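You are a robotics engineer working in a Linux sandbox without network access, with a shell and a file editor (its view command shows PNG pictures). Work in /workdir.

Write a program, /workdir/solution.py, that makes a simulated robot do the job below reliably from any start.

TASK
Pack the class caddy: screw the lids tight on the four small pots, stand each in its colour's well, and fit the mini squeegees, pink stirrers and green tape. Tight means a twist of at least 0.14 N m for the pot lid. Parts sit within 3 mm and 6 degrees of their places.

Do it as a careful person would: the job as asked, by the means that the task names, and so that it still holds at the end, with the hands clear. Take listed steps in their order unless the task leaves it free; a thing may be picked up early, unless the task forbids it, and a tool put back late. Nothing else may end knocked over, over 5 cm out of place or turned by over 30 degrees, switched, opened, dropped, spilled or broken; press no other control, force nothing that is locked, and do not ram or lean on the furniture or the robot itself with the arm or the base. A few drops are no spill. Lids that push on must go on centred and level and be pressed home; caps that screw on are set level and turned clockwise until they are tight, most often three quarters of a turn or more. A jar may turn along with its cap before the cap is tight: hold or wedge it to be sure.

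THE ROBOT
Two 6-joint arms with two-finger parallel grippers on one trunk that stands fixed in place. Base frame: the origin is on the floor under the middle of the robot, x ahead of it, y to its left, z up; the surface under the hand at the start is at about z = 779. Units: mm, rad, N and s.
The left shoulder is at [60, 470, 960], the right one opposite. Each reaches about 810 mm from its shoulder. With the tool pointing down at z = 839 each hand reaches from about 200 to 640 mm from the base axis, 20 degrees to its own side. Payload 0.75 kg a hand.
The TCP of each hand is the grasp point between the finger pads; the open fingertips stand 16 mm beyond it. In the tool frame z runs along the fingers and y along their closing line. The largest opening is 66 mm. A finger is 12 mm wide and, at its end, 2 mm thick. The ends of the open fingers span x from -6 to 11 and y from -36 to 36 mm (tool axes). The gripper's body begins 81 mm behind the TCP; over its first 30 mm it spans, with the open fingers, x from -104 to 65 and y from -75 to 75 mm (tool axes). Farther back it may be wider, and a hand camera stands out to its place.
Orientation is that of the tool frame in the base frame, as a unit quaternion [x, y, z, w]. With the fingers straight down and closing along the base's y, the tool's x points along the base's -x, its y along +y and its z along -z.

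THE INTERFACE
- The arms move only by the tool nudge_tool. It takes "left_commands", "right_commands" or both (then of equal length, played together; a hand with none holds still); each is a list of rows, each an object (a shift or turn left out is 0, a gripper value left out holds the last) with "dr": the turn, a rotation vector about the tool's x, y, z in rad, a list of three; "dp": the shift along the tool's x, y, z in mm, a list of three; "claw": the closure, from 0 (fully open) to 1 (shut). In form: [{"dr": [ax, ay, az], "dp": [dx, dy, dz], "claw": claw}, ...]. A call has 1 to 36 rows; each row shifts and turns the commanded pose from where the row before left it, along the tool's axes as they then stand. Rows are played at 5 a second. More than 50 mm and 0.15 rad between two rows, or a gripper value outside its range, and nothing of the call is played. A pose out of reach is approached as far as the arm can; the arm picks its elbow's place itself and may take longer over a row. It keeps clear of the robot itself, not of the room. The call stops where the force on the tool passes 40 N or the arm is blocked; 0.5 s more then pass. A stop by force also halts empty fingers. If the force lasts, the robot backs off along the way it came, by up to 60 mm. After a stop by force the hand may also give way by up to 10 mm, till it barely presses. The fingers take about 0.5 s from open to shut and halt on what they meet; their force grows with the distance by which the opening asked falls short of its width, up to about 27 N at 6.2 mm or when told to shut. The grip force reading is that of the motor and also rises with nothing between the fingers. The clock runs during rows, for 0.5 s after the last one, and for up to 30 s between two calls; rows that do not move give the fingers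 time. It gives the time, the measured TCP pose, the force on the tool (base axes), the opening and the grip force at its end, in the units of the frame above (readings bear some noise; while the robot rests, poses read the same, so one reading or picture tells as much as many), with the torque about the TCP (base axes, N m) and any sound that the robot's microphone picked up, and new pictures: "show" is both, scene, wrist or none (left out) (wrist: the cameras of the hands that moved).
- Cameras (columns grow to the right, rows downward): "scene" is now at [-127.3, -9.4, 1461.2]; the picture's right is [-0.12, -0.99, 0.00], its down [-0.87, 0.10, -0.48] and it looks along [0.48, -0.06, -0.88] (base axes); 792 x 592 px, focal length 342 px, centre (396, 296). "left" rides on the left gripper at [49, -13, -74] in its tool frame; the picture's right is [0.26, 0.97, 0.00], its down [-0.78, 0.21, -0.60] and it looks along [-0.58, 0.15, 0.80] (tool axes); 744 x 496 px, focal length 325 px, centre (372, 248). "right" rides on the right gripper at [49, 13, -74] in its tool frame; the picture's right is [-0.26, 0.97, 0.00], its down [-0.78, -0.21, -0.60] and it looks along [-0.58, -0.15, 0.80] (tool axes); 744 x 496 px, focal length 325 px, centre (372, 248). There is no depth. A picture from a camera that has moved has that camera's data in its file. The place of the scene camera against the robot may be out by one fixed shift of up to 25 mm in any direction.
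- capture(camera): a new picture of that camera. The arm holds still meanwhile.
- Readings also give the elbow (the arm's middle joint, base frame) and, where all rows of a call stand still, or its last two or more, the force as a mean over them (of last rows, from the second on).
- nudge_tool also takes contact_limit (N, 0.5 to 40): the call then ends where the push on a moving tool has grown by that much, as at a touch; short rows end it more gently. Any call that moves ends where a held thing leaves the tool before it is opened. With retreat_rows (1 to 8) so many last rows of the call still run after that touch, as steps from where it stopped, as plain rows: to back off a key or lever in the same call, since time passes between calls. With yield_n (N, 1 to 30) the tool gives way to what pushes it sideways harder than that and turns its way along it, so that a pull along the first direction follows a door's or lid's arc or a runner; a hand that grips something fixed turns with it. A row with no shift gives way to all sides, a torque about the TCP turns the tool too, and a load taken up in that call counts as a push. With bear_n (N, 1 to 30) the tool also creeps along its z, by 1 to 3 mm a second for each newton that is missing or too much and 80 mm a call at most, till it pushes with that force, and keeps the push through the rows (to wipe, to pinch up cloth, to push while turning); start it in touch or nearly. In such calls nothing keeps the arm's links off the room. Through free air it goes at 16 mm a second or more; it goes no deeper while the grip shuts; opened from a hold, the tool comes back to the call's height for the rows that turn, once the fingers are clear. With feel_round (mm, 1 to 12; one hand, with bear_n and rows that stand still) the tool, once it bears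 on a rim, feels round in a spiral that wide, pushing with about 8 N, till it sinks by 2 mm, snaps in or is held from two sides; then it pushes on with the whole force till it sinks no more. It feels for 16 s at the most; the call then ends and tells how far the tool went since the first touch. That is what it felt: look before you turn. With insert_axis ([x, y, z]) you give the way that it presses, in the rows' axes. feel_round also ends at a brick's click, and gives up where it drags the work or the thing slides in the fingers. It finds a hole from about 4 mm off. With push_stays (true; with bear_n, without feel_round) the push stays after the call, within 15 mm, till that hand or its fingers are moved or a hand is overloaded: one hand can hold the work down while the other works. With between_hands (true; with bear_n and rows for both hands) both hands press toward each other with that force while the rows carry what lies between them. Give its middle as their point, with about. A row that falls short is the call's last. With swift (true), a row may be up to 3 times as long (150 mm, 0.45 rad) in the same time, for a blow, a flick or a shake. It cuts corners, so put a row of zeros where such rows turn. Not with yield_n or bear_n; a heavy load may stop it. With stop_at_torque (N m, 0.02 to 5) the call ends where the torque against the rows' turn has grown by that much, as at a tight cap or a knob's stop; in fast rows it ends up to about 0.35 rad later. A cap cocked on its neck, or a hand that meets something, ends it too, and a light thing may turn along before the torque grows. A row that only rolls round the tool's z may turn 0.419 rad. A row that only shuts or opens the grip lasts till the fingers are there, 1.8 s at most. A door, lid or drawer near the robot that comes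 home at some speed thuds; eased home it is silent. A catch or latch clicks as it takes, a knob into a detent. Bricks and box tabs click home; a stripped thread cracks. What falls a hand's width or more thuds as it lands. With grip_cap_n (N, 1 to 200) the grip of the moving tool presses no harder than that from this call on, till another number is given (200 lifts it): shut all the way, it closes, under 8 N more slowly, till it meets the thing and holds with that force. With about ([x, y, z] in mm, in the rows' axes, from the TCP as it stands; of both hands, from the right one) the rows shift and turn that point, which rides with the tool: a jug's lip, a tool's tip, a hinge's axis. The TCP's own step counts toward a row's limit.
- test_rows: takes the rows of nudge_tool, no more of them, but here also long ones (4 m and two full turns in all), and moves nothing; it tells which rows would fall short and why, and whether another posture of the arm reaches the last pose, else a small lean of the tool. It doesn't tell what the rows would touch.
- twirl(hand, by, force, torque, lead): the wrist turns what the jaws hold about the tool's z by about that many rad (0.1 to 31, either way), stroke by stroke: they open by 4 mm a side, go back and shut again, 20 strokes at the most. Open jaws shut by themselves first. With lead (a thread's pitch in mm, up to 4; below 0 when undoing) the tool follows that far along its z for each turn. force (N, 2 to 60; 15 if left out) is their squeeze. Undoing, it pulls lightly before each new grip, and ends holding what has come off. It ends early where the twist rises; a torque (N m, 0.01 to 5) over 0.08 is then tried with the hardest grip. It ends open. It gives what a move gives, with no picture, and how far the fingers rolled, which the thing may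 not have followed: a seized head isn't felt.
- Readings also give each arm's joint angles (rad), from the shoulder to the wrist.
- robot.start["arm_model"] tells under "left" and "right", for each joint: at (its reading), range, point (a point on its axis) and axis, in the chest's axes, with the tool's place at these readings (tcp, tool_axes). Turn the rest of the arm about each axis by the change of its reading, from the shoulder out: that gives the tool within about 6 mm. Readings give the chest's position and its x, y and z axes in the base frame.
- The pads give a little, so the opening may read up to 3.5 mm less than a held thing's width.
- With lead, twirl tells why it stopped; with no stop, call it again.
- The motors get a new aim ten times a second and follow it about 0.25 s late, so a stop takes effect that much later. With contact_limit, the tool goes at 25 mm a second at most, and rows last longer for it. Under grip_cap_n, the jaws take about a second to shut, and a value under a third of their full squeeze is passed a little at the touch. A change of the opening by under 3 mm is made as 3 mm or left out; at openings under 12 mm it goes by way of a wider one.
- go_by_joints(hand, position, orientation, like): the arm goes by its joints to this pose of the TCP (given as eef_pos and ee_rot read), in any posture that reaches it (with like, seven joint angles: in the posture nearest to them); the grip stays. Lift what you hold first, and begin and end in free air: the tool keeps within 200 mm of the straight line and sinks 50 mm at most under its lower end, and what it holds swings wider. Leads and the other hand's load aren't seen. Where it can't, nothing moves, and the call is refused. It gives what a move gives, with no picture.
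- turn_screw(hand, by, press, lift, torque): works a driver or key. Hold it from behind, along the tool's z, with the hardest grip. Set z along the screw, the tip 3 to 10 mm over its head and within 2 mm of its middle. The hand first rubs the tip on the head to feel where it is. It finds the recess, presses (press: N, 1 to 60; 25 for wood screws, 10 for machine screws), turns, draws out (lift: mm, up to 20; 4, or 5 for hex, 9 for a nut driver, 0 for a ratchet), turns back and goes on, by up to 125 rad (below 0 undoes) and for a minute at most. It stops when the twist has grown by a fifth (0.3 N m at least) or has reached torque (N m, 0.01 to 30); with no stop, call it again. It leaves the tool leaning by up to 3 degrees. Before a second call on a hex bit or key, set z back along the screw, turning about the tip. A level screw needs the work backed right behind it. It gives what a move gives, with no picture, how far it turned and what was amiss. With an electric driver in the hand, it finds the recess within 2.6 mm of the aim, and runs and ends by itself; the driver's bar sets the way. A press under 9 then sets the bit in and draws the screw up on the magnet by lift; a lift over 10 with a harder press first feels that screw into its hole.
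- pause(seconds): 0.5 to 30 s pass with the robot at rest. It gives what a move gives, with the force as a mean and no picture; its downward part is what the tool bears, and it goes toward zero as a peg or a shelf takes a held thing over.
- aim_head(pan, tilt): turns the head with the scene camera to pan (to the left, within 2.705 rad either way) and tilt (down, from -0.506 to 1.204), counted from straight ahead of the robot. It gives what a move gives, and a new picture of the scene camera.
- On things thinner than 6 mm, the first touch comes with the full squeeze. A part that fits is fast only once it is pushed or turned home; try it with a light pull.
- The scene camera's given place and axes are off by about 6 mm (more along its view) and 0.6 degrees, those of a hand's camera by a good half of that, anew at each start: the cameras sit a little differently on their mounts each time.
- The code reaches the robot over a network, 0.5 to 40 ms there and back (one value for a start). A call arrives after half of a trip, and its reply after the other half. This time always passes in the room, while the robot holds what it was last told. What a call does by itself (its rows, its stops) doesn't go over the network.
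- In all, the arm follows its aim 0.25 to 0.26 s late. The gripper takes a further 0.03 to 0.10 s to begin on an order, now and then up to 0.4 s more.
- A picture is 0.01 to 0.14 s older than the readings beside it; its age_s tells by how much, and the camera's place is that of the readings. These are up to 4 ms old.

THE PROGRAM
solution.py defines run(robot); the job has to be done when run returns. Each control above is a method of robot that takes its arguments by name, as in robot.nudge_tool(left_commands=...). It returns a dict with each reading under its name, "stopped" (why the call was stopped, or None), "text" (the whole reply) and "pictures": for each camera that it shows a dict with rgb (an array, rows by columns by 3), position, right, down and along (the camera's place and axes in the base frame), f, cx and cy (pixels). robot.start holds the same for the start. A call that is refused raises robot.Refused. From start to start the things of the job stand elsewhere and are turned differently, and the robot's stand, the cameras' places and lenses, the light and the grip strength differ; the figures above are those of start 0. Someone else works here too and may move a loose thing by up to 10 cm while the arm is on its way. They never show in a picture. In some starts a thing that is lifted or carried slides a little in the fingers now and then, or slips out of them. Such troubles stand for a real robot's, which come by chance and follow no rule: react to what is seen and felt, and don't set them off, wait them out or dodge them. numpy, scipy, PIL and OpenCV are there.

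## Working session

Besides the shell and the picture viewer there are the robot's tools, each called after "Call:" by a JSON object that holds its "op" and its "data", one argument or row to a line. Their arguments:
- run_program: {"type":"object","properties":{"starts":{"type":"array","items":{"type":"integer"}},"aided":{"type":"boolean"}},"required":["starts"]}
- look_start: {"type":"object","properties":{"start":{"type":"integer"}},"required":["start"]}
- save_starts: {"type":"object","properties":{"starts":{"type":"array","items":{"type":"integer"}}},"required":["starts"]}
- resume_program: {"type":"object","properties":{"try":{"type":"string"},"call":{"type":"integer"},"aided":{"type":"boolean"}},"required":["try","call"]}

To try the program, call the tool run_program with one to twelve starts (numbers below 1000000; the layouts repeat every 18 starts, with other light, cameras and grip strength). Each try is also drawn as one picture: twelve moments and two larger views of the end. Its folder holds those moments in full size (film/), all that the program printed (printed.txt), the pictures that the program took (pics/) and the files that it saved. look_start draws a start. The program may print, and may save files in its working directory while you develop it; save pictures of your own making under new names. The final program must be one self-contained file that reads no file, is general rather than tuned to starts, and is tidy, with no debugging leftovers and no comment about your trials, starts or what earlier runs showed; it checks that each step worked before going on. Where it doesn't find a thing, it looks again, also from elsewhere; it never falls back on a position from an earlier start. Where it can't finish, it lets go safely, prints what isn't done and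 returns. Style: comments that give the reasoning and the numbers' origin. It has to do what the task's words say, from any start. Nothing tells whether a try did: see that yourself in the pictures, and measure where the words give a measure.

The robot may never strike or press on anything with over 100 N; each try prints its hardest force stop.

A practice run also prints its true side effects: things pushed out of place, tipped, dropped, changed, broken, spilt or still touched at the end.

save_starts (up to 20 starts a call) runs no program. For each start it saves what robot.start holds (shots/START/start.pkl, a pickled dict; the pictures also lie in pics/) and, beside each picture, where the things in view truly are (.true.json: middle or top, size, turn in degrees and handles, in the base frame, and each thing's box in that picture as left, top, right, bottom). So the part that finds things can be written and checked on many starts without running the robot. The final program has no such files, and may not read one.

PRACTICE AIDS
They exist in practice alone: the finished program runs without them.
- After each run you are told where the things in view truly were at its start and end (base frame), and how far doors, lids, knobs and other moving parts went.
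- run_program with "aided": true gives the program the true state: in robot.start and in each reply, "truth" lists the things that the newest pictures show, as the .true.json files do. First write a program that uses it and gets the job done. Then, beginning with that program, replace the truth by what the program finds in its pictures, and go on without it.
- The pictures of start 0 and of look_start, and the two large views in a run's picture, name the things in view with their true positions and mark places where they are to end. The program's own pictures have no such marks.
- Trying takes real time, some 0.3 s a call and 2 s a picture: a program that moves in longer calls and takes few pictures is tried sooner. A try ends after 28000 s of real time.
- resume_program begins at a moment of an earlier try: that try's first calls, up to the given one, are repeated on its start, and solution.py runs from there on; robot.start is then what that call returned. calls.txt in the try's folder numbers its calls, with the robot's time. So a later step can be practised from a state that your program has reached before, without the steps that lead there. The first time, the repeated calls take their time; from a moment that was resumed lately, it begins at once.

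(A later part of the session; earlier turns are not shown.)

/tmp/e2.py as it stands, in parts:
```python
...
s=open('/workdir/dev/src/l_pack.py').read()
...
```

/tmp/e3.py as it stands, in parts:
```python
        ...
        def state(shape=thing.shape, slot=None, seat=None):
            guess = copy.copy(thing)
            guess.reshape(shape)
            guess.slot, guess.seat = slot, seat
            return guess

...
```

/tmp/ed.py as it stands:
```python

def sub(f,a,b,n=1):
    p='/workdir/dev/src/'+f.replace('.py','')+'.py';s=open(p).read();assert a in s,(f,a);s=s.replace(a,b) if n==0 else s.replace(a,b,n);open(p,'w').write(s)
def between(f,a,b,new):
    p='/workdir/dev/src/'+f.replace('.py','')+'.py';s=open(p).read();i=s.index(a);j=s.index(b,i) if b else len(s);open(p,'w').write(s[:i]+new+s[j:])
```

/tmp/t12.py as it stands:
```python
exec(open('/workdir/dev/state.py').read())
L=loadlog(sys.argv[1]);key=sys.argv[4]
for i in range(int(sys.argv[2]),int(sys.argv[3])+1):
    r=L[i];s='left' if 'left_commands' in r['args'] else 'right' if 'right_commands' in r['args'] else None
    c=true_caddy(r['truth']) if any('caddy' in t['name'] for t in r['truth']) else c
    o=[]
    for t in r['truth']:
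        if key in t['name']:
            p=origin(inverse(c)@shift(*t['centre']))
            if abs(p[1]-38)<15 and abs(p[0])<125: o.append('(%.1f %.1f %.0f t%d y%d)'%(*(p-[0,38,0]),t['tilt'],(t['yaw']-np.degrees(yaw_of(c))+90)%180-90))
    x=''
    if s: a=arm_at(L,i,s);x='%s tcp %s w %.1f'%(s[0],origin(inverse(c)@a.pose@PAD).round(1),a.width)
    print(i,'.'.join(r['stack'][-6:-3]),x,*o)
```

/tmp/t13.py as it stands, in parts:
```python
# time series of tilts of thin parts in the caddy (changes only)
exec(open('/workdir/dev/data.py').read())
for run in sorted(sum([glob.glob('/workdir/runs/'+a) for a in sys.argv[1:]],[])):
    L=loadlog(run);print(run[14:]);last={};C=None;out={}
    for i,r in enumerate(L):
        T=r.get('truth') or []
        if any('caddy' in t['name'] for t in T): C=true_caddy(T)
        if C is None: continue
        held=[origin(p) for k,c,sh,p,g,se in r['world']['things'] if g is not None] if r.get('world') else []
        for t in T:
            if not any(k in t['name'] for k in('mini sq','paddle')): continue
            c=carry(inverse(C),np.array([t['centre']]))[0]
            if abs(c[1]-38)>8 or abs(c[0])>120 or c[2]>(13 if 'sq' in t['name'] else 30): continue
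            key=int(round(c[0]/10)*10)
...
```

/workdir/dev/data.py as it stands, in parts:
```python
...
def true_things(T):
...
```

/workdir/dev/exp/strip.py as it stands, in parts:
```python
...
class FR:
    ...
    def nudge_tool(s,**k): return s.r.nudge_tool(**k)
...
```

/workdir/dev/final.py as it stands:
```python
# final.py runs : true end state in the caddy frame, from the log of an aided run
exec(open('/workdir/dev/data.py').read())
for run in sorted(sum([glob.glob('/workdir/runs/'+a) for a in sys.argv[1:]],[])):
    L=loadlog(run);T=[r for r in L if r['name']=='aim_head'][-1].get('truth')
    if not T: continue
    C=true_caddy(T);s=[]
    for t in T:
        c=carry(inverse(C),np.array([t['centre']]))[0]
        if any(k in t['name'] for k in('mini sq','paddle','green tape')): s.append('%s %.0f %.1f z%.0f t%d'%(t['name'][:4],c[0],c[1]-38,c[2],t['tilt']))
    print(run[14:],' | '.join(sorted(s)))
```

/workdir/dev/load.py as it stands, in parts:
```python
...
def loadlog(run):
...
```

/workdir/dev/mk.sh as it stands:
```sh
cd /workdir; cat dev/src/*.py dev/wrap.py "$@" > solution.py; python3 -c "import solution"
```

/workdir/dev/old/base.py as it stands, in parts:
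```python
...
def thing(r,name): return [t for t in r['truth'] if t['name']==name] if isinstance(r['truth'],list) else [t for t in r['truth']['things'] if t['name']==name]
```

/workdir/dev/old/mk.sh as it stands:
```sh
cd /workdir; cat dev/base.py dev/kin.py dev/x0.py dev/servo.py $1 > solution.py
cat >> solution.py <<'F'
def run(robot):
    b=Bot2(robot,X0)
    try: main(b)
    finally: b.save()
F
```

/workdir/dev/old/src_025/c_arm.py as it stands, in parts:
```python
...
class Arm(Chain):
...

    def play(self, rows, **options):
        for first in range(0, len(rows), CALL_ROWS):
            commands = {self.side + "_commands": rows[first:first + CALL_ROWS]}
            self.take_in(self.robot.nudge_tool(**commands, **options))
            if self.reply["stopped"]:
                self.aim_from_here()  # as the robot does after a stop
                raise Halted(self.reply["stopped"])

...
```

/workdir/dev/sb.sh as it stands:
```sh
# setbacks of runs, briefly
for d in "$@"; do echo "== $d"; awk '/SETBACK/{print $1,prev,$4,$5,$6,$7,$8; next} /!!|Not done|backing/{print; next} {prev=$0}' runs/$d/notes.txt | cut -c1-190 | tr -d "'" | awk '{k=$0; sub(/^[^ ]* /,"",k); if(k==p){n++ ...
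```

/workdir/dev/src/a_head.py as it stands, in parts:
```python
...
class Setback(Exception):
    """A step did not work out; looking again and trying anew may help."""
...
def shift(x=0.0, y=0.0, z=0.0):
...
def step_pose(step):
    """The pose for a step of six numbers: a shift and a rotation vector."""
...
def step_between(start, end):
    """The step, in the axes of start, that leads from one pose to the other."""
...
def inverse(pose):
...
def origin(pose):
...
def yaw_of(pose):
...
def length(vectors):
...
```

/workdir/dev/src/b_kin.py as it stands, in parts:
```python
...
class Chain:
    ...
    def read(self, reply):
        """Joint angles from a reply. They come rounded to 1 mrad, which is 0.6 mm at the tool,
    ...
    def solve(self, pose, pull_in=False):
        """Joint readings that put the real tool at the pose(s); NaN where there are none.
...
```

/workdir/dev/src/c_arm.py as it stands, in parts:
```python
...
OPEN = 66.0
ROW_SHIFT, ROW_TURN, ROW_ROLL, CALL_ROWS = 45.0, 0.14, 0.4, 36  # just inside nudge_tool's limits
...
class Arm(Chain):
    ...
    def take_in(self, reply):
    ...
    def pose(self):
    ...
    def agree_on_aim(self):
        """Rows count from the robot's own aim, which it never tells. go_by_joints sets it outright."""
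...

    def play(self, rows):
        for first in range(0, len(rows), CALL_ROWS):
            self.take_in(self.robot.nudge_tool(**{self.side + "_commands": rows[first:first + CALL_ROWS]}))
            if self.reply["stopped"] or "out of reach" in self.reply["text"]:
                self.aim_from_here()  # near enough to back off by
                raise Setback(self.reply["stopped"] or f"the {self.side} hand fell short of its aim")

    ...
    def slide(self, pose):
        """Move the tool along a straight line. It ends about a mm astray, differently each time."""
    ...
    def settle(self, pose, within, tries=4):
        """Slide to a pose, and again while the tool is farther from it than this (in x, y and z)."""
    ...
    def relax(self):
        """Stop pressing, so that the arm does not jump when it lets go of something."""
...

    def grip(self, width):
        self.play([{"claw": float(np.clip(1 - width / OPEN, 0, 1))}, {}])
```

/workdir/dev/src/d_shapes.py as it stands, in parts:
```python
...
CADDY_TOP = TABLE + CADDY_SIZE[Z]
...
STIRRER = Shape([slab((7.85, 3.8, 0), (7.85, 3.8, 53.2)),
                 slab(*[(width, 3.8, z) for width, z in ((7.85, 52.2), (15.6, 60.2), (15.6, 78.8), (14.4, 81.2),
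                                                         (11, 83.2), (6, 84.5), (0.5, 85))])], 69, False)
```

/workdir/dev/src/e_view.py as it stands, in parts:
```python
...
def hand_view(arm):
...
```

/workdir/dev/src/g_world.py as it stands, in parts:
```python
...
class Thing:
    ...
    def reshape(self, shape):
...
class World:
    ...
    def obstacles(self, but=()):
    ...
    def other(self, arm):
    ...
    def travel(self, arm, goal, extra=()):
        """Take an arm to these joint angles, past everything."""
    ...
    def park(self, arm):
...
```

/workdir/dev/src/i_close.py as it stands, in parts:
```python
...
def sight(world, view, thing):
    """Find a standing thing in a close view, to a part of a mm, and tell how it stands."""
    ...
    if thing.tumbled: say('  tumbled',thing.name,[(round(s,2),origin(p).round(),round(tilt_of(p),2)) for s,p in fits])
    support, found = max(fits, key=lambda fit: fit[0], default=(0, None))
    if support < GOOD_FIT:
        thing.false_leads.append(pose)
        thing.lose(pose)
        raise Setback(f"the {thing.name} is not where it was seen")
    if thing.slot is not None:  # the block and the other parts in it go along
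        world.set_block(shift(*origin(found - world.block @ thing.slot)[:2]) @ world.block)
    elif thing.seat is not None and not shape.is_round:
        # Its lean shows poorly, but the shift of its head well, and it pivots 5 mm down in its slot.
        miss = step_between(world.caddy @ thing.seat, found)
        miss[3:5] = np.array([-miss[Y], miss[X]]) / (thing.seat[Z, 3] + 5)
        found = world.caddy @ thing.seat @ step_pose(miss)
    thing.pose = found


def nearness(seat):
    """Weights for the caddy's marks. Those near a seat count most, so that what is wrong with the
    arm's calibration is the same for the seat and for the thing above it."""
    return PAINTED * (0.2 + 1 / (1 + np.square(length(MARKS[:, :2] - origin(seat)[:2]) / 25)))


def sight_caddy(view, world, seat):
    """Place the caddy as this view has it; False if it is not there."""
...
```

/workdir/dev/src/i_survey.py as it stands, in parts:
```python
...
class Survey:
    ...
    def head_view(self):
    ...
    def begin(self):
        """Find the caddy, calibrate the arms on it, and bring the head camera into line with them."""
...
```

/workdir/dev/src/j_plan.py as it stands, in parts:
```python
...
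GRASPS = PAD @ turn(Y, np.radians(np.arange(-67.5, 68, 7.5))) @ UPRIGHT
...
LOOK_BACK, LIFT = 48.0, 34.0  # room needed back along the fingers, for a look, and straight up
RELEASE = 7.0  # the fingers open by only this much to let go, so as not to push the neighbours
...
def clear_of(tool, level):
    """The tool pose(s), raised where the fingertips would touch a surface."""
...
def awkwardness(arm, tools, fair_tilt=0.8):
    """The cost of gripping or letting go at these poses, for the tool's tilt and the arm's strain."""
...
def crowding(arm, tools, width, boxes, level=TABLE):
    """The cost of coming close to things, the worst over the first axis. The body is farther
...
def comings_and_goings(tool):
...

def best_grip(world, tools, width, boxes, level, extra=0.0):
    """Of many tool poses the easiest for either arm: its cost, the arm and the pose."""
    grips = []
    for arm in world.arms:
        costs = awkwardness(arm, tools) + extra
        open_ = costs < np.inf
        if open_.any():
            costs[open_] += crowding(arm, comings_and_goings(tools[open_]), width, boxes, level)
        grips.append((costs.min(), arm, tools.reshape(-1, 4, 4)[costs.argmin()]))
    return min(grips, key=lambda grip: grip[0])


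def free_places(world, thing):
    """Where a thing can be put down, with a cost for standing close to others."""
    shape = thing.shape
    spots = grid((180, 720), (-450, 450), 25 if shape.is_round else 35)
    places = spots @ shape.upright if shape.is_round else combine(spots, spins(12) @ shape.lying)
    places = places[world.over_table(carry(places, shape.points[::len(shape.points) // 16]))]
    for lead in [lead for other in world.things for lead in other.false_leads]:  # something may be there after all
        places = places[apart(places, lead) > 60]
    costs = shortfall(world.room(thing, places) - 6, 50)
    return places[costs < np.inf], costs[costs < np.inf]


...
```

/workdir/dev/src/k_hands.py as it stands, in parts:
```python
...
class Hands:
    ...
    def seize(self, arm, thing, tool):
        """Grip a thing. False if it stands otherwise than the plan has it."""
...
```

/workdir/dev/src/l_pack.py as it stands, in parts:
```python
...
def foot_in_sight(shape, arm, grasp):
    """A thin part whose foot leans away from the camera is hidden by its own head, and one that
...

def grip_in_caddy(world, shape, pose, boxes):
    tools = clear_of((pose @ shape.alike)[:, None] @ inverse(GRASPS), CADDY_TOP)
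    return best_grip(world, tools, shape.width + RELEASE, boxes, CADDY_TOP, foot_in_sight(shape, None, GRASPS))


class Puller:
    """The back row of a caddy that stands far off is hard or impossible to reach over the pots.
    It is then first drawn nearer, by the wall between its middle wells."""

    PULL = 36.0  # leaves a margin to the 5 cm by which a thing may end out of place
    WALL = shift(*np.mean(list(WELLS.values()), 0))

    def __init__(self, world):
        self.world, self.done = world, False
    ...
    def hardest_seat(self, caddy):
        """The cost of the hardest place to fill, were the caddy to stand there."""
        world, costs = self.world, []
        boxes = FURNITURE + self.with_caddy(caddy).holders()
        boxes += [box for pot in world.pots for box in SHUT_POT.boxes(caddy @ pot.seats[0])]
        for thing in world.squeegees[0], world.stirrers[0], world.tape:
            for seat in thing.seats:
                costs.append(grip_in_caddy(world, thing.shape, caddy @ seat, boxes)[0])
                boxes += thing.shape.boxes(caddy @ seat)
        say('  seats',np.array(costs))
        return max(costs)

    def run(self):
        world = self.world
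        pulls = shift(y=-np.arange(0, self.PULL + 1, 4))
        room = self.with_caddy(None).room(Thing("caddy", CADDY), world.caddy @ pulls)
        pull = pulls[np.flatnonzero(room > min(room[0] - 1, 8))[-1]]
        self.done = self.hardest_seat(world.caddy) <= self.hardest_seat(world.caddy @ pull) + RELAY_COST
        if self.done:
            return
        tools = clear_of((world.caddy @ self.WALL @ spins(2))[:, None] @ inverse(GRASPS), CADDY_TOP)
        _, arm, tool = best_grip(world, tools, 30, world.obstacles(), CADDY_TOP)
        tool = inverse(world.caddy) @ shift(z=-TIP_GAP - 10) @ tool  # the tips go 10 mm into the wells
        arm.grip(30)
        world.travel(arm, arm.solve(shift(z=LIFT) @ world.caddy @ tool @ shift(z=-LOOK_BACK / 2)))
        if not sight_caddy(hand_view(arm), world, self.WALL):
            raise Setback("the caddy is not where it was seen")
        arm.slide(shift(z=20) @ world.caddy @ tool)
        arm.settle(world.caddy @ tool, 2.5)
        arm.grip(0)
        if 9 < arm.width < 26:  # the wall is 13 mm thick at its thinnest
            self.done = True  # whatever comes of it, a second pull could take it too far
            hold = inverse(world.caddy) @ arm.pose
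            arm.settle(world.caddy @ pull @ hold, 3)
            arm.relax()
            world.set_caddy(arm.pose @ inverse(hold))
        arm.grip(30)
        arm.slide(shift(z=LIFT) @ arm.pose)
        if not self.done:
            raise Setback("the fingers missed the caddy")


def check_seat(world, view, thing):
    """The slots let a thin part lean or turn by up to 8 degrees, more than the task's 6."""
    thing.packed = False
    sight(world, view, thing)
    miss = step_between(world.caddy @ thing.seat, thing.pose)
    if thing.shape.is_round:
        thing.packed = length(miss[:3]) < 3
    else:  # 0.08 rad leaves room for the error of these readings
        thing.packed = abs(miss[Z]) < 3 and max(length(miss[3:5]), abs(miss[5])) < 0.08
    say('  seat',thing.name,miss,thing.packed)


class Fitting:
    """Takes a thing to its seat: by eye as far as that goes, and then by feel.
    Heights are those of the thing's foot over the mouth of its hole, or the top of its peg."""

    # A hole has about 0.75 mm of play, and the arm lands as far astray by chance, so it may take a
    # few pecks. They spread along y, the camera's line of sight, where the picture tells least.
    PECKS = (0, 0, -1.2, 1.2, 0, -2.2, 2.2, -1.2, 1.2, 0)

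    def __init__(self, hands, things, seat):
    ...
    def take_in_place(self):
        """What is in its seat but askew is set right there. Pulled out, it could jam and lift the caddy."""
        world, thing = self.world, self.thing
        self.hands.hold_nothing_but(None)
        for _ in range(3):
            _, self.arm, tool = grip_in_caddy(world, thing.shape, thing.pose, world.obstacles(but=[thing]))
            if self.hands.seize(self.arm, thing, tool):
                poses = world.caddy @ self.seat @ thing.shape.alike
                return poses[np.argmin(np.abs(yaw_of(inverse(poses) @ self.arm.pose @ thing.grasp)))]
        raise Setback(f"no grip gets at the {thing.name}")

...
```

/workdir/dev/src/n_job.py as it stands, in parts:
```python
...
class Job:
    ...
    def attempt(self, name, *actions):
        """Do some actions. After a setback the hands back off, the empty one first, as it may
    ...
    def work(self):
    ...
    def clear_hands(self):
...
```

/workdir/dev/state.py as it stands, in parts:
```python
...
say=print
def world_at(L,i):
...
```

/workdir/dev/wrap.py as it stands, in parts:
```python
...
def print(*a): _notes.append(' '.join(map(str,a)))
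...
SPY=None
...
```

```bash
cd /workdir; sh dev/sb.sh $(cd runs; ls -d 040*); python3 dev/final.py '040*'; python3 /tmp/t13.py '040*' | cut -c1-250
```

```text
== 040_start10
[482 fit a squeegee at -95 mm: the squeegee does not sit right [run]    
[553 fit a squeegee at -45 mm: the squeegee does not sit right [run]    
[619 fit a stirrer at +68 mm: the stirrer does not sit right [run]    
== 040_start13
[545 fit a squeegee at -45 mm: the squeegee does not sit right [run]    
== 040_start15
[651 inspect the caddy: not everything sits right []    
== 040_start16
[220 shut the white pot for packing: the lid is not where it was seen [set_lid, bring, pick, seize, sight]
[473 fit a squeegee at -95 mm: the right arm does not reach there [__init__, fetch, bring, put_down, slide]
[511 fit a squeegee at -95 mm: the squeegee does not sit right [run]    
[580 fit a squeegee at -45 mm: the squeegee does not sit right [run]    
== 040_start17
[117 shut the yellow pot for packing: the lid is not where it was seen [set_lid, bring, pick, seize, sight]
[531 fit a stirrer at +68 mm: the stirrer does not sit right [run]    
[608 inspect the caddy: not everything sits right []    
[632 fit a stirrer at +68 mm: the stirrer does not sit right [run]    
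[682 fit a stirrer at +103 mm: the stirrer does not sit right [run]    
[713 inspect the caddy: not everything sits right []    
      (x2)
== 040_start4
[129 shut the yellow pot for packing: the yellow pot is not where it was seen [prepare, bring, pick, seize, sight]
[573 fit a squeegee at -45 mm: the squeegee does not sit right [run]    
      (x2)
[622 fit a squeegee at -45 mm: the left arm does not reach there [run, goes_in, slide]  
[666 fit a squeegee at -45 mm: the squeegee does not sit right [run]    
[795 inspect the caddy: not everything sits right []    
== 040_start5
[464 fit a squeegee at -95 mm: the squeegee does not sit right [run]    
== 040_start9
[682 inspect the caddy: not everything sits right []    
[722 fit a stirrer at +68 mm: the stirrer does not sit right [run]    
[742 fit a stirrer at +68 mm: no grip gets at the stirrer [__init__, take_in_place]   
[772 inspect the caddy: not everything sits right []    
[796 fit a squeegee at -95 mm: the squeegee does not sit right [run]    
040_start10 gree 16 0.7 z7 t0 | mini -45 1.8 z11 t2 | mini -94 0.7 z11 t0 | padd 103 0.2 z27 t0 | padd 69 -0.2 z27 t0
040_start13 gree 15 0.5 z7 t0 | mini -45 0.4 z11 t0 | mini -95 0.7 z11 t0 | padd 102 2.6 z28 t2 | padd 67 0.4 z27 t0
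040_start15 gree 16 0.6 z7 t0 | mini -44 -0.5 z11 t0 | mini -94 -0.3 z11 t3 | padd 104 -0.4 z27 t0 | padd 68 0.4 z28 t0
040_start16 gree 15 -0.8 z7 t0 | mini -45 0.6 z11 t0 | mini -95 -0.5 z11 t2 | padd 102 0.1 z28 t2 | padd 69 -1.2 z27 t0
040_start17 gree 15 -0.5 z7 t0 | mini -45 -0.6 z11 t0 | mini -95 0.7 z11 t2 | padd 103 -0.4 z27 t0 | padd 67 0.4 z27 t0
040_start4 gree 15 -0.4 z7 t0 | mini -46 -0.1 z11 t0 | mini -96 -0.6 z11 t0 | padd 102 1.3 z27 t0 | padd 68 1.6 z27 t0
040_start5 gree 16 -0.0 z7 t0 | mini -46 -0.7 z11 t2 | mini -95 -0.3 z11 t0 | padd 104 -0.2 z27 t0 | padd 68 -0.6 z27 t0
040_start9 gree 16 0.0 z7 t0 | mini -45 1.0 z11 t0 | mini -95 0.0 z11 t2 | padd 103 1.0 z28 t2 | padd 67 0.0 z27 t0
040_start10
   -95 476:+0 480:+5 499:-1 503:+0
   -45 545:-0 551:+8 570:-1 574:+2
   68 613:+1 617:-0 635:-1 642:-0
   103 665:+1 670:+0
040_start13
   -95 491:-1 495:+2 537:+1 539:-0 540:+2 560:+1 561:-0 562:+1 567:+0
   -45 537:+0 543:+1 544:-0 560:+1 562:+0 566:+1 567:+0
   68 583:+0 585:+1 586:+0 588:+1 589:+0
   103 611:+1 615:+2
040_start15
   -95 517:+1 521:+2 668:+1 672:-3
   -45 567:+0 570:+1 572:+0
   68 590:-0
   103 612:-0
040_start16
   -95 505:+3 509:+6 528:-1 532:-2
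   -45 574:+0 578:-8 597:+1 601:+0
   68 624:-1 628:-0
   103 646:+0 686:+2
040_start17
   -95 447:-0 730:-1 734:-2
   -45 493:-2 624:+3 746:-1 750:-0
   68 525:+1 529:+6 548:-1 551:+0 555:+1 556:+0 595:+2 598:+8 626:+1 628:+0 656:+1 661:+0
   103 573:+0 576:+1 577:+2 622:+3 625:+6 676:-1 679:-0 698:-1 702:-0 704:-2 744:-6 776:+1 781:+2 782:+1 785:-0
040_start4
   -95 517:+1 523:+0 680:+2 681:+3 772:+4 814:-1 818:-0
   -45 567:-2 571:+8 599:+1 601:+0 604:-5 605:-8 657:+1 663:+2 664:+8 686:+2 777:+1 812:+0
   68 716:-0
   103 743:+1 747:+0
040_start5
   -95 453:-1 455:-2 457:-1 462:-4 481:+1 489:-0
   -45 532:-1 535:-0 536:-2
   68 556:-1 564:-0
   103 586:-1 590:-0
040_start9
   -95 527:-1 530:+0 531:+1 569:+0 704:-8 790:+1 792:+0 794:+8 813:-1 817:-2
   -45 570:-0 670:-8 699:-2 704:+1 715:-0 716:-1 718:-0 719:-1 721:-0
   68 592:-1 595:-0 597:-4 670:-5 716:-1 720:+0 759:-1 764:-0
   103 625:-0 628:+1 629:+2
```

```bash
cd /workdir; awk -F'[][ ]' '$2>=715 && $2<=765' runs/040_start9/notes.txt | cut -c1-220; python3 /tmp/t12.py 040_start9 720 745 paddle | cut -c1-200; python3 dev/drops.py '040*' 2>&1 | tail -20
```

```text
[717 1035]   inside [ -0.5    0.11 -11.15] home [ -0.5   -3.04 -14.42] lean 0.92
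[718 1036]   release [  0.02  -1.72 -14.61]
[722 1039]   caddy fit 0.0 0
[722 1039]   seat stirrer [ 0.26  1.94 -0.08 -0.03  0.   -0.18] False
[722 1039] SETBACK ['run']
[729 1046] fit a stirrer at +68 mm
[734 1055]   caddy fit 0.0 0
[742 1078] SETBACK ['__init__', 'take_in_place']
[749 1084] fit a stirrer at +68 mm
[760 1101]   inside [  0.69  -0.17 -11.28] home [  0.87  -2.77 -14.5 ] lean 0.78
[761 1102]   release [  0.49   0.08 -14.41]
[765 1105]   seat stirrer [-0.19  1.49 -0.1  -0.03 -0.    0.06] True
[765 1105] inspect the caddy
720 attempt.pack.run r tcp [72.1 39.8 52.9] w 23.0 (68.0 1.0 28 t0 y0) (104.0 1.0 28 t2 y-1)
721 run.let_go.slide r tcp [71.6  0.2 79.9] w 23.0 (68.0 0.0 27 t0 y0) (104.0 1.0 28 t2 y-1)
722 run.work.attempt  (68.0 0.0 27 t0 y0) (104.0 1.0 28 t2 y-1)
723 run.run.work l tcp [-374.  -181.3  263.3] w 43.4 (68.0 0.0 27 t0 y0) (104.0 1.0 28 t2 y-1)
724 run.run.work  (68.0 0.0 27 t0 y0) (104.0 1.0 28 t2 y-1)
725 run.run.work r tcp [72.1 -0.4 81.3] w 23.0 (68.0 0.0 27 t0 y0) (104.0 1.0 28 t2 y-1)
726 work.attempt.back_off r tcp [72.  -0.9 80.7] w 23.0 (68.0 0.0 27 t0 y0) (104.0 1.0 28 t2 y-1)
727 run.work.attempt r tcp [72.1 -0.6 81.1] w 29.9 (68.0 0.0 27 t0 y0) (104.0 1.0 28 t2 y-1)
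728 attempt.back_off.slide r tcp [ 73.  -40.9 107. ] w 29.9 (68.0 0.0 27 t0 y0) (104.0 1.0 28 t2 y-1)
729 run.run.work  (68.0 0.0 27 t0 y0) (104.0 1.0 28 t2 y-1)
730 head_view.park.travel r tcp [ 442.4 -186.2  261.2] w 29.9 (68.0 0.0 27 t0 y0) (104.0 1.0 28 t2 y-1)
731 run.run.work  (68.0 0.0 27 t0 y0) (104.0 1.0 28 t2 y-1)
732 pack.__init__.take_in_place r tcp [ 442.4 -186.7  261.1] w 23.0 (68.0 0.0 27 t0 y0) (104.0 1.0 28 t2 y-1)
733 take_in_place.seize.travel r tcp [61.  -2.1 78.4] w 23.0 (68.0 0.0 27 t0 y0) (104.0 1.0 28 t2 y-1)
734 attempt.pack.__init__  (68.0 0.0 27 t0 y0) (104.0 1.0 28 t2 y-1)
735 seize.park.travel r tcp [ 440.1 -187.4  261. ] w 23.0 (68.0 0.0 27 t0 y0) (104.0 1.0 28 t2 y-1)
736 pack.__init__.take_in_place l tcp [-374.4 -181.2  263.5] w 22.3 (68.0 0.0 27 t0 y0) (104.0 1.0 28 t2 y-1)
737 take_in_place.seize.travel l tcp [58.5 -1.4 77.1] w 22.3 (68.0 0.0 27 t0 y0) (104.0 1.0 28 t2 y-1)
738 attempt.pack.__init__  (68.0 0.0 27 t0 y0) (104.0 1.0 28 t2 y-1)
739 seize.park.travel l tcp [-371.5 -178.4  264.5] w 22.3 (68.0 0.0 27 t0 y0) (104.0 1.0 28 t2 y-1)
740 pack.__init__.take_in_place r tcp [ 440.7 -189.   261.2] w 23.0 (68.0 0.0 27 t0 y0) (104.0 1.0 28 t2 y-1)
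741 take_in_place.seize.travel r tcp [66.9  4.  87.4] w 23.0 (68.0 0.0 27 t0 y0) (104.0 1.0 28 t2 y-1)
742 attempt.pack.__init__  (68.0 0.0 27 t0 y0) (104.0 1.0 28 t2 y-1)
743 run.run.work l tcp [-371.6 -179.2  264.2] w 22.3 (68.0 0.0 27 t0 y0) (104.0 1.0 28 t2 y-1)
744 run.run.work  (68.0 0.0 27 t0 y0) (104.0 1.0 28 t2 y-1)
745 run.run.work r tcp [66.9  4.3 87.2] w 23.0 (68.0 0.0 27 t0 y0) (104.0 1.0 28 t2 y-1)
     [531 the stirrer does not sit right [run]
     [608 not everything sits right []
     [632 the stirrer does not sit right [run]
          x 2
     [713 not everything sits right []
== 040_start4
     [129 the yellow pot is not where it was seen [prepare,bring,pick,seize,sight]
     [573 the squeegee does not sit right [run]
          x 2
     [622 the left arm does not reach there [run,goes_in,slide]
     [666 the squeegee does not sit right [run]
     [795 not everything sits right []
== 040_start5
     [464 the squeegee does not sit right [run]
== 040_start9
     [682 not everything sits right []
     [722 the stirrer does not sit right [run]
     [742 no grip gets at the stirrer [__init__,take_in_place]
     [772 not everything sits right []
     [796 the squeegee does not sit right [run]
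```

```bash
cd /workdir; awk -F'[][ ]' '$2>=595 && $2<=690' runs/040_start4/notes.txt | cut -c1-220; python3 /tmp/t12.py 040_start4 604 632 "mini sq" | cut -c1-200; grep -h "twists" runs/040*/notes.txt | sed 's/.*twists//' | awk '{print NF, $(NF-5),$(NF-4),$(NF-3),$(NF-2),$NF}' | sort -n | awk 'NR%3==0'
```

```text
[600 873]   inside [  1.52  -0.22 -10.98] home [  1.24   0.11 -12.31] home [  1.54   0.26 -12.09] [ 0.62  0.02 -6.34] home [  0.64   0.97 -13.53] lean -1.16
[602 874]   release [  0.66   0.7  -12.63]
[606 878]   seat squeegee [-0.81 -4.96 -0.33  0.14 -0.02 -0.  ] False
[606 878] SETBACK ['run']
[613 884] fit a squeegee at -45 mm
[622 901] SETBACK ['run', 'goes_in', 'slide']
[627 906] fit a squeegee at -45 mm
[658 961]   [ 2.48 -1.78 -0.1 ] [-0.88 -0.48 -5.11] home [  0.7   -2.52 -15.01] lean 0.90
[662 964]   release [  0.69  -0.6  -14.36]
[666 968]   seat squeegee [-1.17  4.12  0.1  -0.12 -0.03 -0.1 ] False
[666 968] SETBACK ['run']
[673 974] fit a squeegee at -45 mm
[687 994]   inside [  1.52  -0.08 -10.04] home [ 1.46  2.42 -8.71] home [  0.28   1.2  -14.15] lean -1.18
604 attempt.pack.run l tcp [-44.3  41.   32.3] w 42.8 (-94.2 1.2 11 t0 y-1) (-45.1 -1.3 11 t5 y0)
605 run.let_go.slide l tcp [-46.2  -3.7  50.5] w 42.8 (-94.2 1.2 11 t0 y-1) (-45.9 -2.4 11 t8 y0)
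606 run.work.attempt  (-94.2 1.2 11 t0 y-1) (-45.9 -2.4 11 t8 y0)
607 run.run.work l tcp [-46.3  -3.7  50.7] w 42.8 (-94.2 1.2 11 t0 y-1) (-45.9 -2.4 11 t8 y0)
608 work.attempt.back_off l tcp [-46.5  -3.9  50.4] w 42.8 (-94.2 1.2 11 t0 y-1) (-45.9 -2.4 11 t8 y0)
609 run.work.attempt l tcp [-46.6  -4.   50.5] w 49.8 (-94.2 1.2 11 t0 y-1) (-45.9 -2.4 11 t8 y0)
610 attempt.back_off.slide l tcp [-45.9 -49.8  69.9] w 49.8 (-94.2 1.2 11 t0 y-1) (-45.9 -2.4 11 t8 y0)
611 run.run.work  (-94.2 1.2 11 t0 y-1) (-45.9 -2.4 11 t8 y0)
612 run.run.work r tcp [ 362.  -106.1  263. ] w 49.8 (-94.2 1.2 11 t0 y-1) (-45.9 -2.4 11 t8 y0)
613 run.run.work  (-94.2 1.2 11 t0 y-1) (-45.9 -2.4 11 t8 y0)
614 head_view.park.travel l tcp [-438.9 -247.1  261.8] w 49.8 (-94.2 1.2 11 t0 y-1) (-45.9 -2.4 11 t8 y0)
615 run.run.work  (-94.2 1.2 11 t0 y-1) (-45.9 -2.4 11 t8 y0)
616 pack.__init__.take_in_place l tcp [-439.7 -247.3  261.9] w 42.8 (-94.2 1.2 11 t0 y-1) (-45.9 -2.4 11 t8 y0)
617 take_in_place.seize.travel l tcp [-40.4  -7.1  60.4] w 42.8 (-94.2 1.2 11 t0 y-1) (-45.9 -2.4 11 t8 y0)
618 attempt.pack.__init__  (-94.2 1.2 11 t0 y-1) (-45.9 -2.4 11 t8 y0)
619 take_in_place.seize.slide l tcp [-45.2  20.5  41.2] w 42.8 (-94.2 1.2 11 t0 y-1) (-45.9 -2.4 11 t8 y0)
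620 seize.settle.slide l tcp [-46.6  35.   30. ] w 42.8 (-94.2 1.2 11 t0 y-1) (-45.9 -2.4 11 t8 y0)
621 seize.settle.slide l tcp [-44.5  36.   29.9] w 42.8 (-94.2 1.2 11 t0 y-1) (-45.9 -2.4 11 t8 y0)
622 pack.__init__.take_in_place l tcp [-43.7  36.   30.3] w 35.1 (-94.2 1.2 11 t0 y-1) (-43.9 -2.1 11 t8 y0)
623 run.run.work r tcp [ 362.3 -106.2  263.5] w 49.8 (-94.2 1.2 11 t0 y-1) (-43.9 -2.1 11 t8 y0)
624 run.run.work  (-94.2 1.2 11 t0 y-1) (-43.9 -2.1 11 t8 y0)
625 run.run.work l tcp [-43.6  36.1  30.2] w 35.1 (-94.2 1.2 11 t0 y-1) (-43.9 -2.1 11 t8 y0)
626 attempt.back_off.slide l tcp [-41.6  36.4  68.5] w 35.1 (-94.2 1.2 11 t0 y0) (-42.1 -0.7 49 t8 y0)
627 run.run.work  (-94.2 1.2 11 t0 y0) (-42.9 -1.9 48 t7 y0)
628 head_view.park.travel l tcp [-116.   -71.4  310.7] w 35.1 (-94.2 1.2 11 t0 y0)
629 head_view.park.travel l tcp [-439.1 -250.2  262.1] w 35.1 (-94.2 1.2 11 t0 y0)
630 run.run.work  (-94.2 1.2 11 t0 y0)
631 bring.put_down.travel l tcp [-104.2 -181.4    2.4] w 35.1 (-94.2 1.2 11 t0 y0)
632 pack.__init__.fetch  (-94.2 1.2 11 t0 y0)awk: cmd. line:1: (FILENAME=- FNR=2) fatal: attempt to access field -2
```

```bash
cd /workdir; python3 - <<'E'
exec(open('/tmp/ed.py').read())
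between('i_close','''    elif thing.seat is not None and not shape.is_round:
        # Its lean''','def nearness','''    thing.pose = found
    if thing.seat is not None and not shape.is_round:
        # Its lean shows poorly, but the shift of its head well, and it pivots 5 mm down in its slot.
        seat, lever = world.caddy @ thing.seat, thing.seat[Z, 3] + 5
        x, y, z = origin(inverse(seat) @ found)
        thing.pose = seat @ step_pose([x, y, z, -y / lever, x / lever, 0])
    return found


''')
between('l_pack','def check_seat','class Fitting','''def check_seat(world, view, thing, from_above=False):
    """The slots let a thin part lean or turn by up to 8 degrees, more than the task's 6.
    Its turn shows only from above."""
    thing.packed, seat = False, world.caddy @ thing.seat
    turned = yaw_of(inverse(seat) @ sight(world, view, thing))
    miss = step_between(seat, thing.pose)
    if thing.shape.is_round:
        thing.packed = length(miss[:3]) < 3
    else:  # 0.08 rad leaves room for the error of these readings
        thing.packed = abs(miss[Z]) < 3 and max(length(miss[3:]), abs(turned) * from_above) < 0.08
    say('  seat',thing.name,np.r_[miss[:5],turned],thing.packed)


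''')
sub('n_job','check_seat(world, view, thing)','check_seat(world, view, thing, from_above=True)')
between('j_plan','def best_grip','def free_places','''def best_grip(world, tools, width, boxes, level, extra=0.0):
    """Of many grips the easiest for either arm: its cost, the arm and the tool's first pose.
    Along the first axis, tools has the poses that the hand goes through with each grip."""
    grips = []
    for arm in world.arms:
        costs = awkwardness(arm, tools).max(0) + extra
        open_ = costs < np.inf
        if open_.any():
            costs[open_] += crowding(arm, comings_and_goings(tools[0][open_]), width, boxes, level)
        grips.append((costs.min(), arm, tools[0].reshape(-1, 4, 4)[costs.argmin()]))
    return min(grips, key=lambda grip: grip[0])


''')
between('l_pack','def grip_in_caddy','class Puller','''def grip_in_caddy(world, shape, poses, boxes):
    tools = clear_of((np.array(poses)[:, None] @ shape.alike)[:, :, None] @ inverse(GRASPS), CADDY_TOP)
    return best_grip(world, tools, shape.width + RELEASE, boxes, CADDY_TOP, foot_in_sight(shape, None, GRASPS))


''')
sub('l_pack','grip_in_caddy(world, thing.shape, caddy @ seat, boxes)','grip_in_caddy(world, thing.shape, [caddy @ seat], boxes)')
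sub('l_pack','''        _, arm, tool = best_grip(world, tools, 30, world.obstacles(), CADDY_TOP)
''','''        cost, arm, tool = best_grip(world, tools[None], 30, world.obstacles(), CADDY_TOP)
        if cost == np.inf:
            raise Setback("no grip gets at the caddy")
''')
sub('l_pack','''            _, self.arm, tool = grip_in_caddy(world, thing.shape, thing.pose, world.obstacles(but=[thing]))
            if self.hands.seize(self.arm, thing, tool):
''','''            way = thing.pose, world.caddy @ self.seat
            cost, self.arm, tool = grip_in_caddy(world, thing.shape, way, world.obstacles(but=[thing]))
            if cost < np.inf and self.hands.seize(self.arm, thing, tool):
''')
E
cat dev/state.py | head -50; grep -h -A12 "inspect the caddy$" runs/040_start17/notes.txt | grep -v pot | cut -c1-120 | grep -B1 False
```

```text
# rebuilds the program's world at a call of a logged run
__name__='x'
exec(open('/workdir/dev/see.py').read())
say=print
def world_at(L,i):
    r=L[i];w=World([arm_at(L,i,s) for s in('left','right')]);nxt=L[min(i+1,len(L)-1)]
    w.caddy,w.block=r['world']['caddy'],r['world']['block']
    n=sum(k=='lid' for k,*_ in r['world']['things']);w.lids=w.lids[:n]
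    for t,(k,c,shut,pose,grasp,seat) in zip(w.things,r['world']['things']):
        if shut: t.shape,t.tones=SHUT_POT,[c,'lid']
        t.pose,t.grasp,t.seat=pose,grasp,seat
        if t.slot is not None and (pose is None or grasp is not None or apart(pose,w.block@t.slot)>8): t.slot=None
        if grasp is not None:
            a=min(w.arms,key=lambda a:abs(a.width-t.shape.width+1.2));a.load=t
    j=next(k for k,x in enumerate(L) if 'world' in x and x['world']['things'][0][3] is not None)
    if j<i-1:
        w0=world_at(L,j+0) if j!=i else w
        w.area=w0.area
    else: w.survey_area()
    return w
[605 921]   seat squeegee [ 0.14 -1.3   0.24  0.04  0.   -0.01] True
[608 928]   seat stirrer [ 0.13  2.34  0.05 -0.04  0.   -0.1 ] False
[608 928]   seat stirrer [ 6.32  6.33  0.48 -0.11  0.11 -0.01] False
--
[706 1050] inspect the caddy
[710 1058]   seat squeegee [ 0.77  1.83 -0.01 -0.05  0.02  0.14] False
[710 1058]   seat squeegee [ 0.25  2.91  0.04 -0.08  0.01 -0.01] False
--
[756 1116]   seat squeegee [ 0.94  0.59  0.22 -0.02  0.03 -0.03] True
[759 1123]   seat stirrer [ 0.38 -6.32 -0.01  0.11  0.01 -0.07] False
```

```bash
cd /workdir; python3 - <<'E'
exec(open('/tmp/ed.py').read())
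between('l_pack','def check_seat','class Fitting','''def check_seat(world, view, thing, from_above=False):
    """The slots let a thin part lean by up to 8 degrees, more than the task's 6. A stirrer can
    also turn by as much, which shows only from above."""
    thing.packed, seat = False, world.caddy @ thing.seat
    turned = yaw_of(inverse(seat) @ sight(world, view, thing))
    miss = step_between(seat, thing.pose)
    if thing.shape.is_round:
        thing.packed = length(miss[:3]) < 3
    else:
        angle = max(length(miss[3:]), abs(turned) if from_above and thing.shape is STIRRER else 0)
        thing.packed = abs(miss[Z]) < 3 and angle < 0.08  # this leaves room for the reading's error
    say('  seat',thing.name,np.r_[miss[:5],turned],thing.packed)


''')
E
cat > /tmp/t15.py <<'E'
exec(open('/workdir/dev/state.py').read())
for run in sorted(sum([glob.glob('/workdir/runs/'+a) for a in sys.argv[1:]],[])):
    L=loadlog(run);w=world_at(L,len(L)-1);out=[]
    for t in w.squeegees+w.stirrers:
        if t.seat is None: continue
        seat=w.caddy@t.seat;lever=t.seat[2,3]+5;a=0.14 if t.kind=='squeegee' else 0.11;c=[]
        c.append(grip_in_caddy(w,t.shape,[seat],w.obstacles(but=[t]))[0])
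        for ax,ay in [(a,0),(-a,0)]+([(a,a),(a,-a),(-a,a),(-a,-a)] if t.kind=='stirrer' else []):
            p=seat@step_pose([ay*lever,-ax*lever,0,ax,ay,0])
            c.append(grip_in_caddy(w,t.shape,[p,seat],w.obstacles(but=[t]))[0])
        out.append('%d:'%t.seat[0,3]+'/'.join('%.0f'%x for x in c))
    print(run[14:],*sorted(out))
E
sh dev/mk.sh; python3 /tmp/t15.py '040*' '038_start1[124]' '039_start7' '03[3]*' 2>&1 | tail -20
```

```text
033_start18 -45:3/2/3 -95:3/2/3 103:1/1/2/0/4/0/inf 68:2/1/2/3/1/inf/1
033_start19 -45:4/3/5 -95:4/3/5 103:1/0/1/0/3/0/inf 68:1/0/1/3/0/inf/0
033_start22 -45:9/8/26 -95:6/5/9 103:2/1/2/0/4/0/inf 68:2/0/2/3/0/inf/1
033_start23 -45:3/2/3 -95:3/2/2 103:1/0/2/0/3/0/inf 68:1/0/2/2/0/inf/1
038_start11 -45:5/5/8 -95:4/3/6 103:1/0/2/0/3/0/inf 68:1/0/2/2/0/23/1
038_start12 -45:3/2/4 -95:4/2/5 103:1/0/2/0/3/0/inf 68:1/0/2/3/0/inf/0
038_start14 -45:4/3/5 -95:3/2/4 103:2/1/2/0/4/0/inf 68:1/0/2/3/0/inf/0
039_start7 -45:12/22/inf -95:5/3/7 103:2/1/3/0/4/0/inf 68:2/1/6/4/1/inf/15
040_start10 -45:4/3/5 -95:3/2/4 103:5/4/18/4/7/6/inf 68:17/16/18/18/18/inf/19
040_start13 -45:5/3/7 -95:4/2/5 103:1/0/2/0/3/0/inf 68:1/0/2/2/0/23/0
040_start15 -45:5/4/8 -95:4/3/5 103:2/1/3/0/3/0/inf 68:1/1/7/3/1/inf/15
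040_start16 -45:3/2/2 -95:3/2/2 103:2/1/3/0/4/1/inf 68:1/1/17/3/1/23/1
040_start17 -45:4/3/5 -95:3/2/4 103:1/1/3/1/3/1/inf 68:4/4/17/6/5/inf/16
040_start4 -45:11/13/27 -95:6/4/9 103:1/0/2/0/3/0/inf 68:1/0/2/3/0/inf/1
040_start5 -45:3/2/2 -95:3/2/2 103:2/1/2/0/4/0/inf 68:1/0/1/3/0/23/0
040_start9 -45:4/3/6 -95:4/2/5 103:2/1/17/1/4/3/inf 68:16/16/17/17/17/23/18
```

```bash
cd /workdir; cat dev/wrap.py | head -70; cat dev/exp/one.py; ls dev/exp
```

```text
# ===== development only =====
import pickle, time as _time, traceback
np.set_printoptions(precision=2, suppress=True, linewidth=200)
import builtins
_notes=[]
def print(*a): _notes.append(' '.join(map(str,a)))
class Spy:
    def __init__(s,robot):
        s._r=robot; s.log=[]; s.start=robot.start; s.Refused=robot.Refused; s.world=None; s.notes=[]; s.last=robot.start
        s._add('start',{},robot.start)
    def _add(s,name,args,r):
        d={k:v for k,v in r.items() if k not in('pictures','text')}
        d['pictures']={c:{**{k:v for k,v in p.items() if k!='rgb'},'jpg':cv2.imencode('.png',p['rgb'],[cv2.IMWRITE_PNG_COMPRESSION,1])[1]} for c,p in r.get('pictures',{}).items()}
        d['more']=[l for l in r.get('text','').split('\n') if not l.startswith(('left_','right_','chest','head pan','time:','left joints','right joints'))]
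        d['name']=name; d['args']={k:(len(v) if k.endswith('commands') else v) for k,v in args.items()}
        w=s.world
        if w is not None:
            d['arms']={a.side:dict(q=a.q.copy(),aim_q=a.aim_q.copy(),errors=a.errors.copy(),width=a.width) for a in w.arms}
            d['world']=dict(caddy=w.caddy,block=w.block,things=[(t.kind,t.colour,t.shape is SHUT_POT,t.pose,t.grasp,t.seat) for t in w.things])
        d['stack']=[f.name for f in traceback.extract_stack()[:-2] if f.name not in('<module>','call')][-7:]
        s.log.append(d)
        if 'time' in r: s.last=r
        if r.get('stopped'): print('   !! call',len(s.log)-1,r['stopped'][:150])
        for l in d['more']:
            if 'thud' in l or 'crack' in l or 'sound' in l or 'click' in l: print('   !! call',len(s.log)-1,l[:150])
    def __getattr__(s,name):
        def call(**k):
            r=getattr(s._r,name)(**k); s._add(name,k,r); return r
        return call
SPY=None
_winit=World.__init__
def _w(self,arms): _winit(self,arms); SPY.world=self
World.__init__=_w
def truth(name,r=None): return [t for t in (r or SPY.last).get('truth',[]) if name in t['name']]
def say(*a): print('[%d %.0f]'%(len(SPY.log)-1,SPY.last['time']),*a)
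_run=globals().get('run')
def run(robot):
    global SPY
    SPY=Spy(robot); t=_time.process_time()
    try: (globals().get('main') or _run)(SPY)
    finally:
        pickle.dump(SPY.log,open('log.pkl','wb')); say('end; cpu %.0f'%(_time.process_time()-t),'pictures',sum(len(d['pictures']) for d in SPY.log))
        open('notes.txt','w').write('\n'.join(_notes)+'\n'); builtins.print('setbacks',sum('SETBACK' in n for n in _notes),'not done',sum('Not done' in n for n in _notes))
def fill_from_truth(w,T):
    P=lambda t,z:shift(t['centre'][0],t['centre'][1],z)@turn(Z,np.radians(t['yaw']))
    for kind,L in(('pot lid',w.lids),('squeegee',w.squeegees),('stirrer',w.stirrers),('tape',[w.tape])):
        for x,t in zip(L,[t for t in T if kind in t['name']]): x.pose=P(t,t['centre'][2]-t['size'][2]/2+x.shape.grip_height)
    for x in w.pots:
        for t in T:
            if x.colour+' paste' in t['name']: x.pose=P(t,TABLE+17)
    for t in T:
        if 'block' in t['name']: w.block=P(t,808)
def main(robot):
    j=Job(robot)
    for a in j.world.arms: a.agree_on_aim()
    j.survey.begin()
    o=j.open_steps
    j.open_steps=lambda:[s for s in o() if any(k in s[0] for k in ONLY)]
    j.work();j.clear_hands();j.survey.head_view()
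aim.py
band.py
collect.py
drop.py
keep.py
lean.py
one.py
pin.py
strip.py
```

```bash
cd /workdir; python3 - <<'E'
exec(open('/tmp/ed.py').read())
sub('c_arm','''    def play(self, rows):
        for first in range(0, len(rows), CALL_ROWS):
            self.take_in(self.robot.nudge_tool(**{self.side + "_commands": rows[first:first + CALL_ROWS]}))
''','''    def play(self, rows, **options):
        for first in range(0, len(rows), CALL_ROWS):
            self.take_in(self.robot.nudge_tool(**{self.side + "_commands": rows[first:first + CALL_ROWS]}, **options))
''')
between('c_arm','    def grip(self, width):',None,'''    def grip(self, width, force=200):
        self.play([{"claw": float(np.clip(1 - width / OPEN, 0, 1))}, {}], grip_cap_n=force)
''')
E
cat > dev/exp/pivot.py <<'E'
def lead_head(hands, thing, over, force, to=None):
    world = hands.world
    cost, arm, tool = grip_in_caddy(world, thing.shape, [world.caddy @ thing.seat], world.obstacles(but=[thing]))
    if cost==np.inf: raise Setback('no grip')
    hold = inverse(world.caddy) @ tool
    world.park(world.other(arm))
    arm.grip(thing.shape.width + RELEASE)
    world.travel(arm, arm.solve(tool @ shift(z=-LOOK_BACK)))
    view = hand_view(arm)
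    sight_caddy(view, world, thing.seat)
    sight(world, view, thing)
    x, y, _ = origin(inverse(world.caddy @ thing.seat) @ thing.pose)
    at = world.caddy @ shift(x, y) @ hold
    before=tilts(world)
    arm.slide(at @ shift(z=-18)); arm.settle(at, 1.5)
    arm.grip(0, force); w=arm.width
    miss = origin(inverse(world.caddy) @ arm.pose) - origin(shift(x, y) @ hold)
    tx,ty = to if to is not None else (0,-over*np.sign(y))
    goal = world.caddy @ shift(tx, ty + miss[Y], miss[Z] - 0.5) @ hold
    arm.settle(goal, (0.7, 1, 3))
    err=origin(inverse(world.caddy)@arm.pose)-origin(inverse(world.caddy)@goal)
    held=tilts(world)
    arm.relax()
    arm.grip(thing.shape.width + RELEASE, force)
    arm.slide(arm.pose @ shift(z=-LOOK_BACK))
    say('LEAD' if to is None else 'TOPPLE',thing.name,int(thing.seat[0,3]),'over',over,'force',force,'xy',np.array([x,y]),'w %.1f'%w,'err',err,'|',before,'|',held,'|',tilts(world))
def tilts(world):
    o={}
    for t in SPY.last.get('truth',[]):
        if 'mini sq' in t['name'] or 'paddle' in t['name']:
            p=origin(inverse(world.caddy)@shift(*t['centre']))
            if abs(p[1]-38)<25 and abs(p[0])<125: o[min(range(4),key=lambda k:abs((-95,-45,68,103)[k]-p[0]))]=t['tilt']
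    return ' '.join('%d'%o[k] if k in o else '-' for k in range(4))
def main(robot):
    j=Job(robot)
    for a in j.world.arms: a.agree_on_aim()
    j.survey.begin()
    o=j.open_steps
    j.open_steps=lambda:[s for s in o() if any(k in s[0] for k in ('reach','squeegee','stirrer'))]
    j.work();j.clear_hands()
    rnd=np.random.default_rng(int(robot.start['left_eef_pos'][0]*10))
    for n in range(6):
      for thing in j.world.squeegees+j.world.stirrers:
        if thing.seat is None: continue
        over,force=[(0,3),(1.3,3),(1.3,1.5)][n%3]
        to=(0,rnd.choice([-6,6])) if thing.kind=='squeegee' else tuple(rnd.choice([-6.5,6.5],2))
        def f():
            lead_head(j.hands,thing,0,force,to)
            lead_head(j.hands,thing,over,force)
        j.attempt('x',f)
    j.clear_hands();j.survey.head_view()
E
sh dev/mk.sh dev/exp/pivot.py
```

```text
(no output)
```

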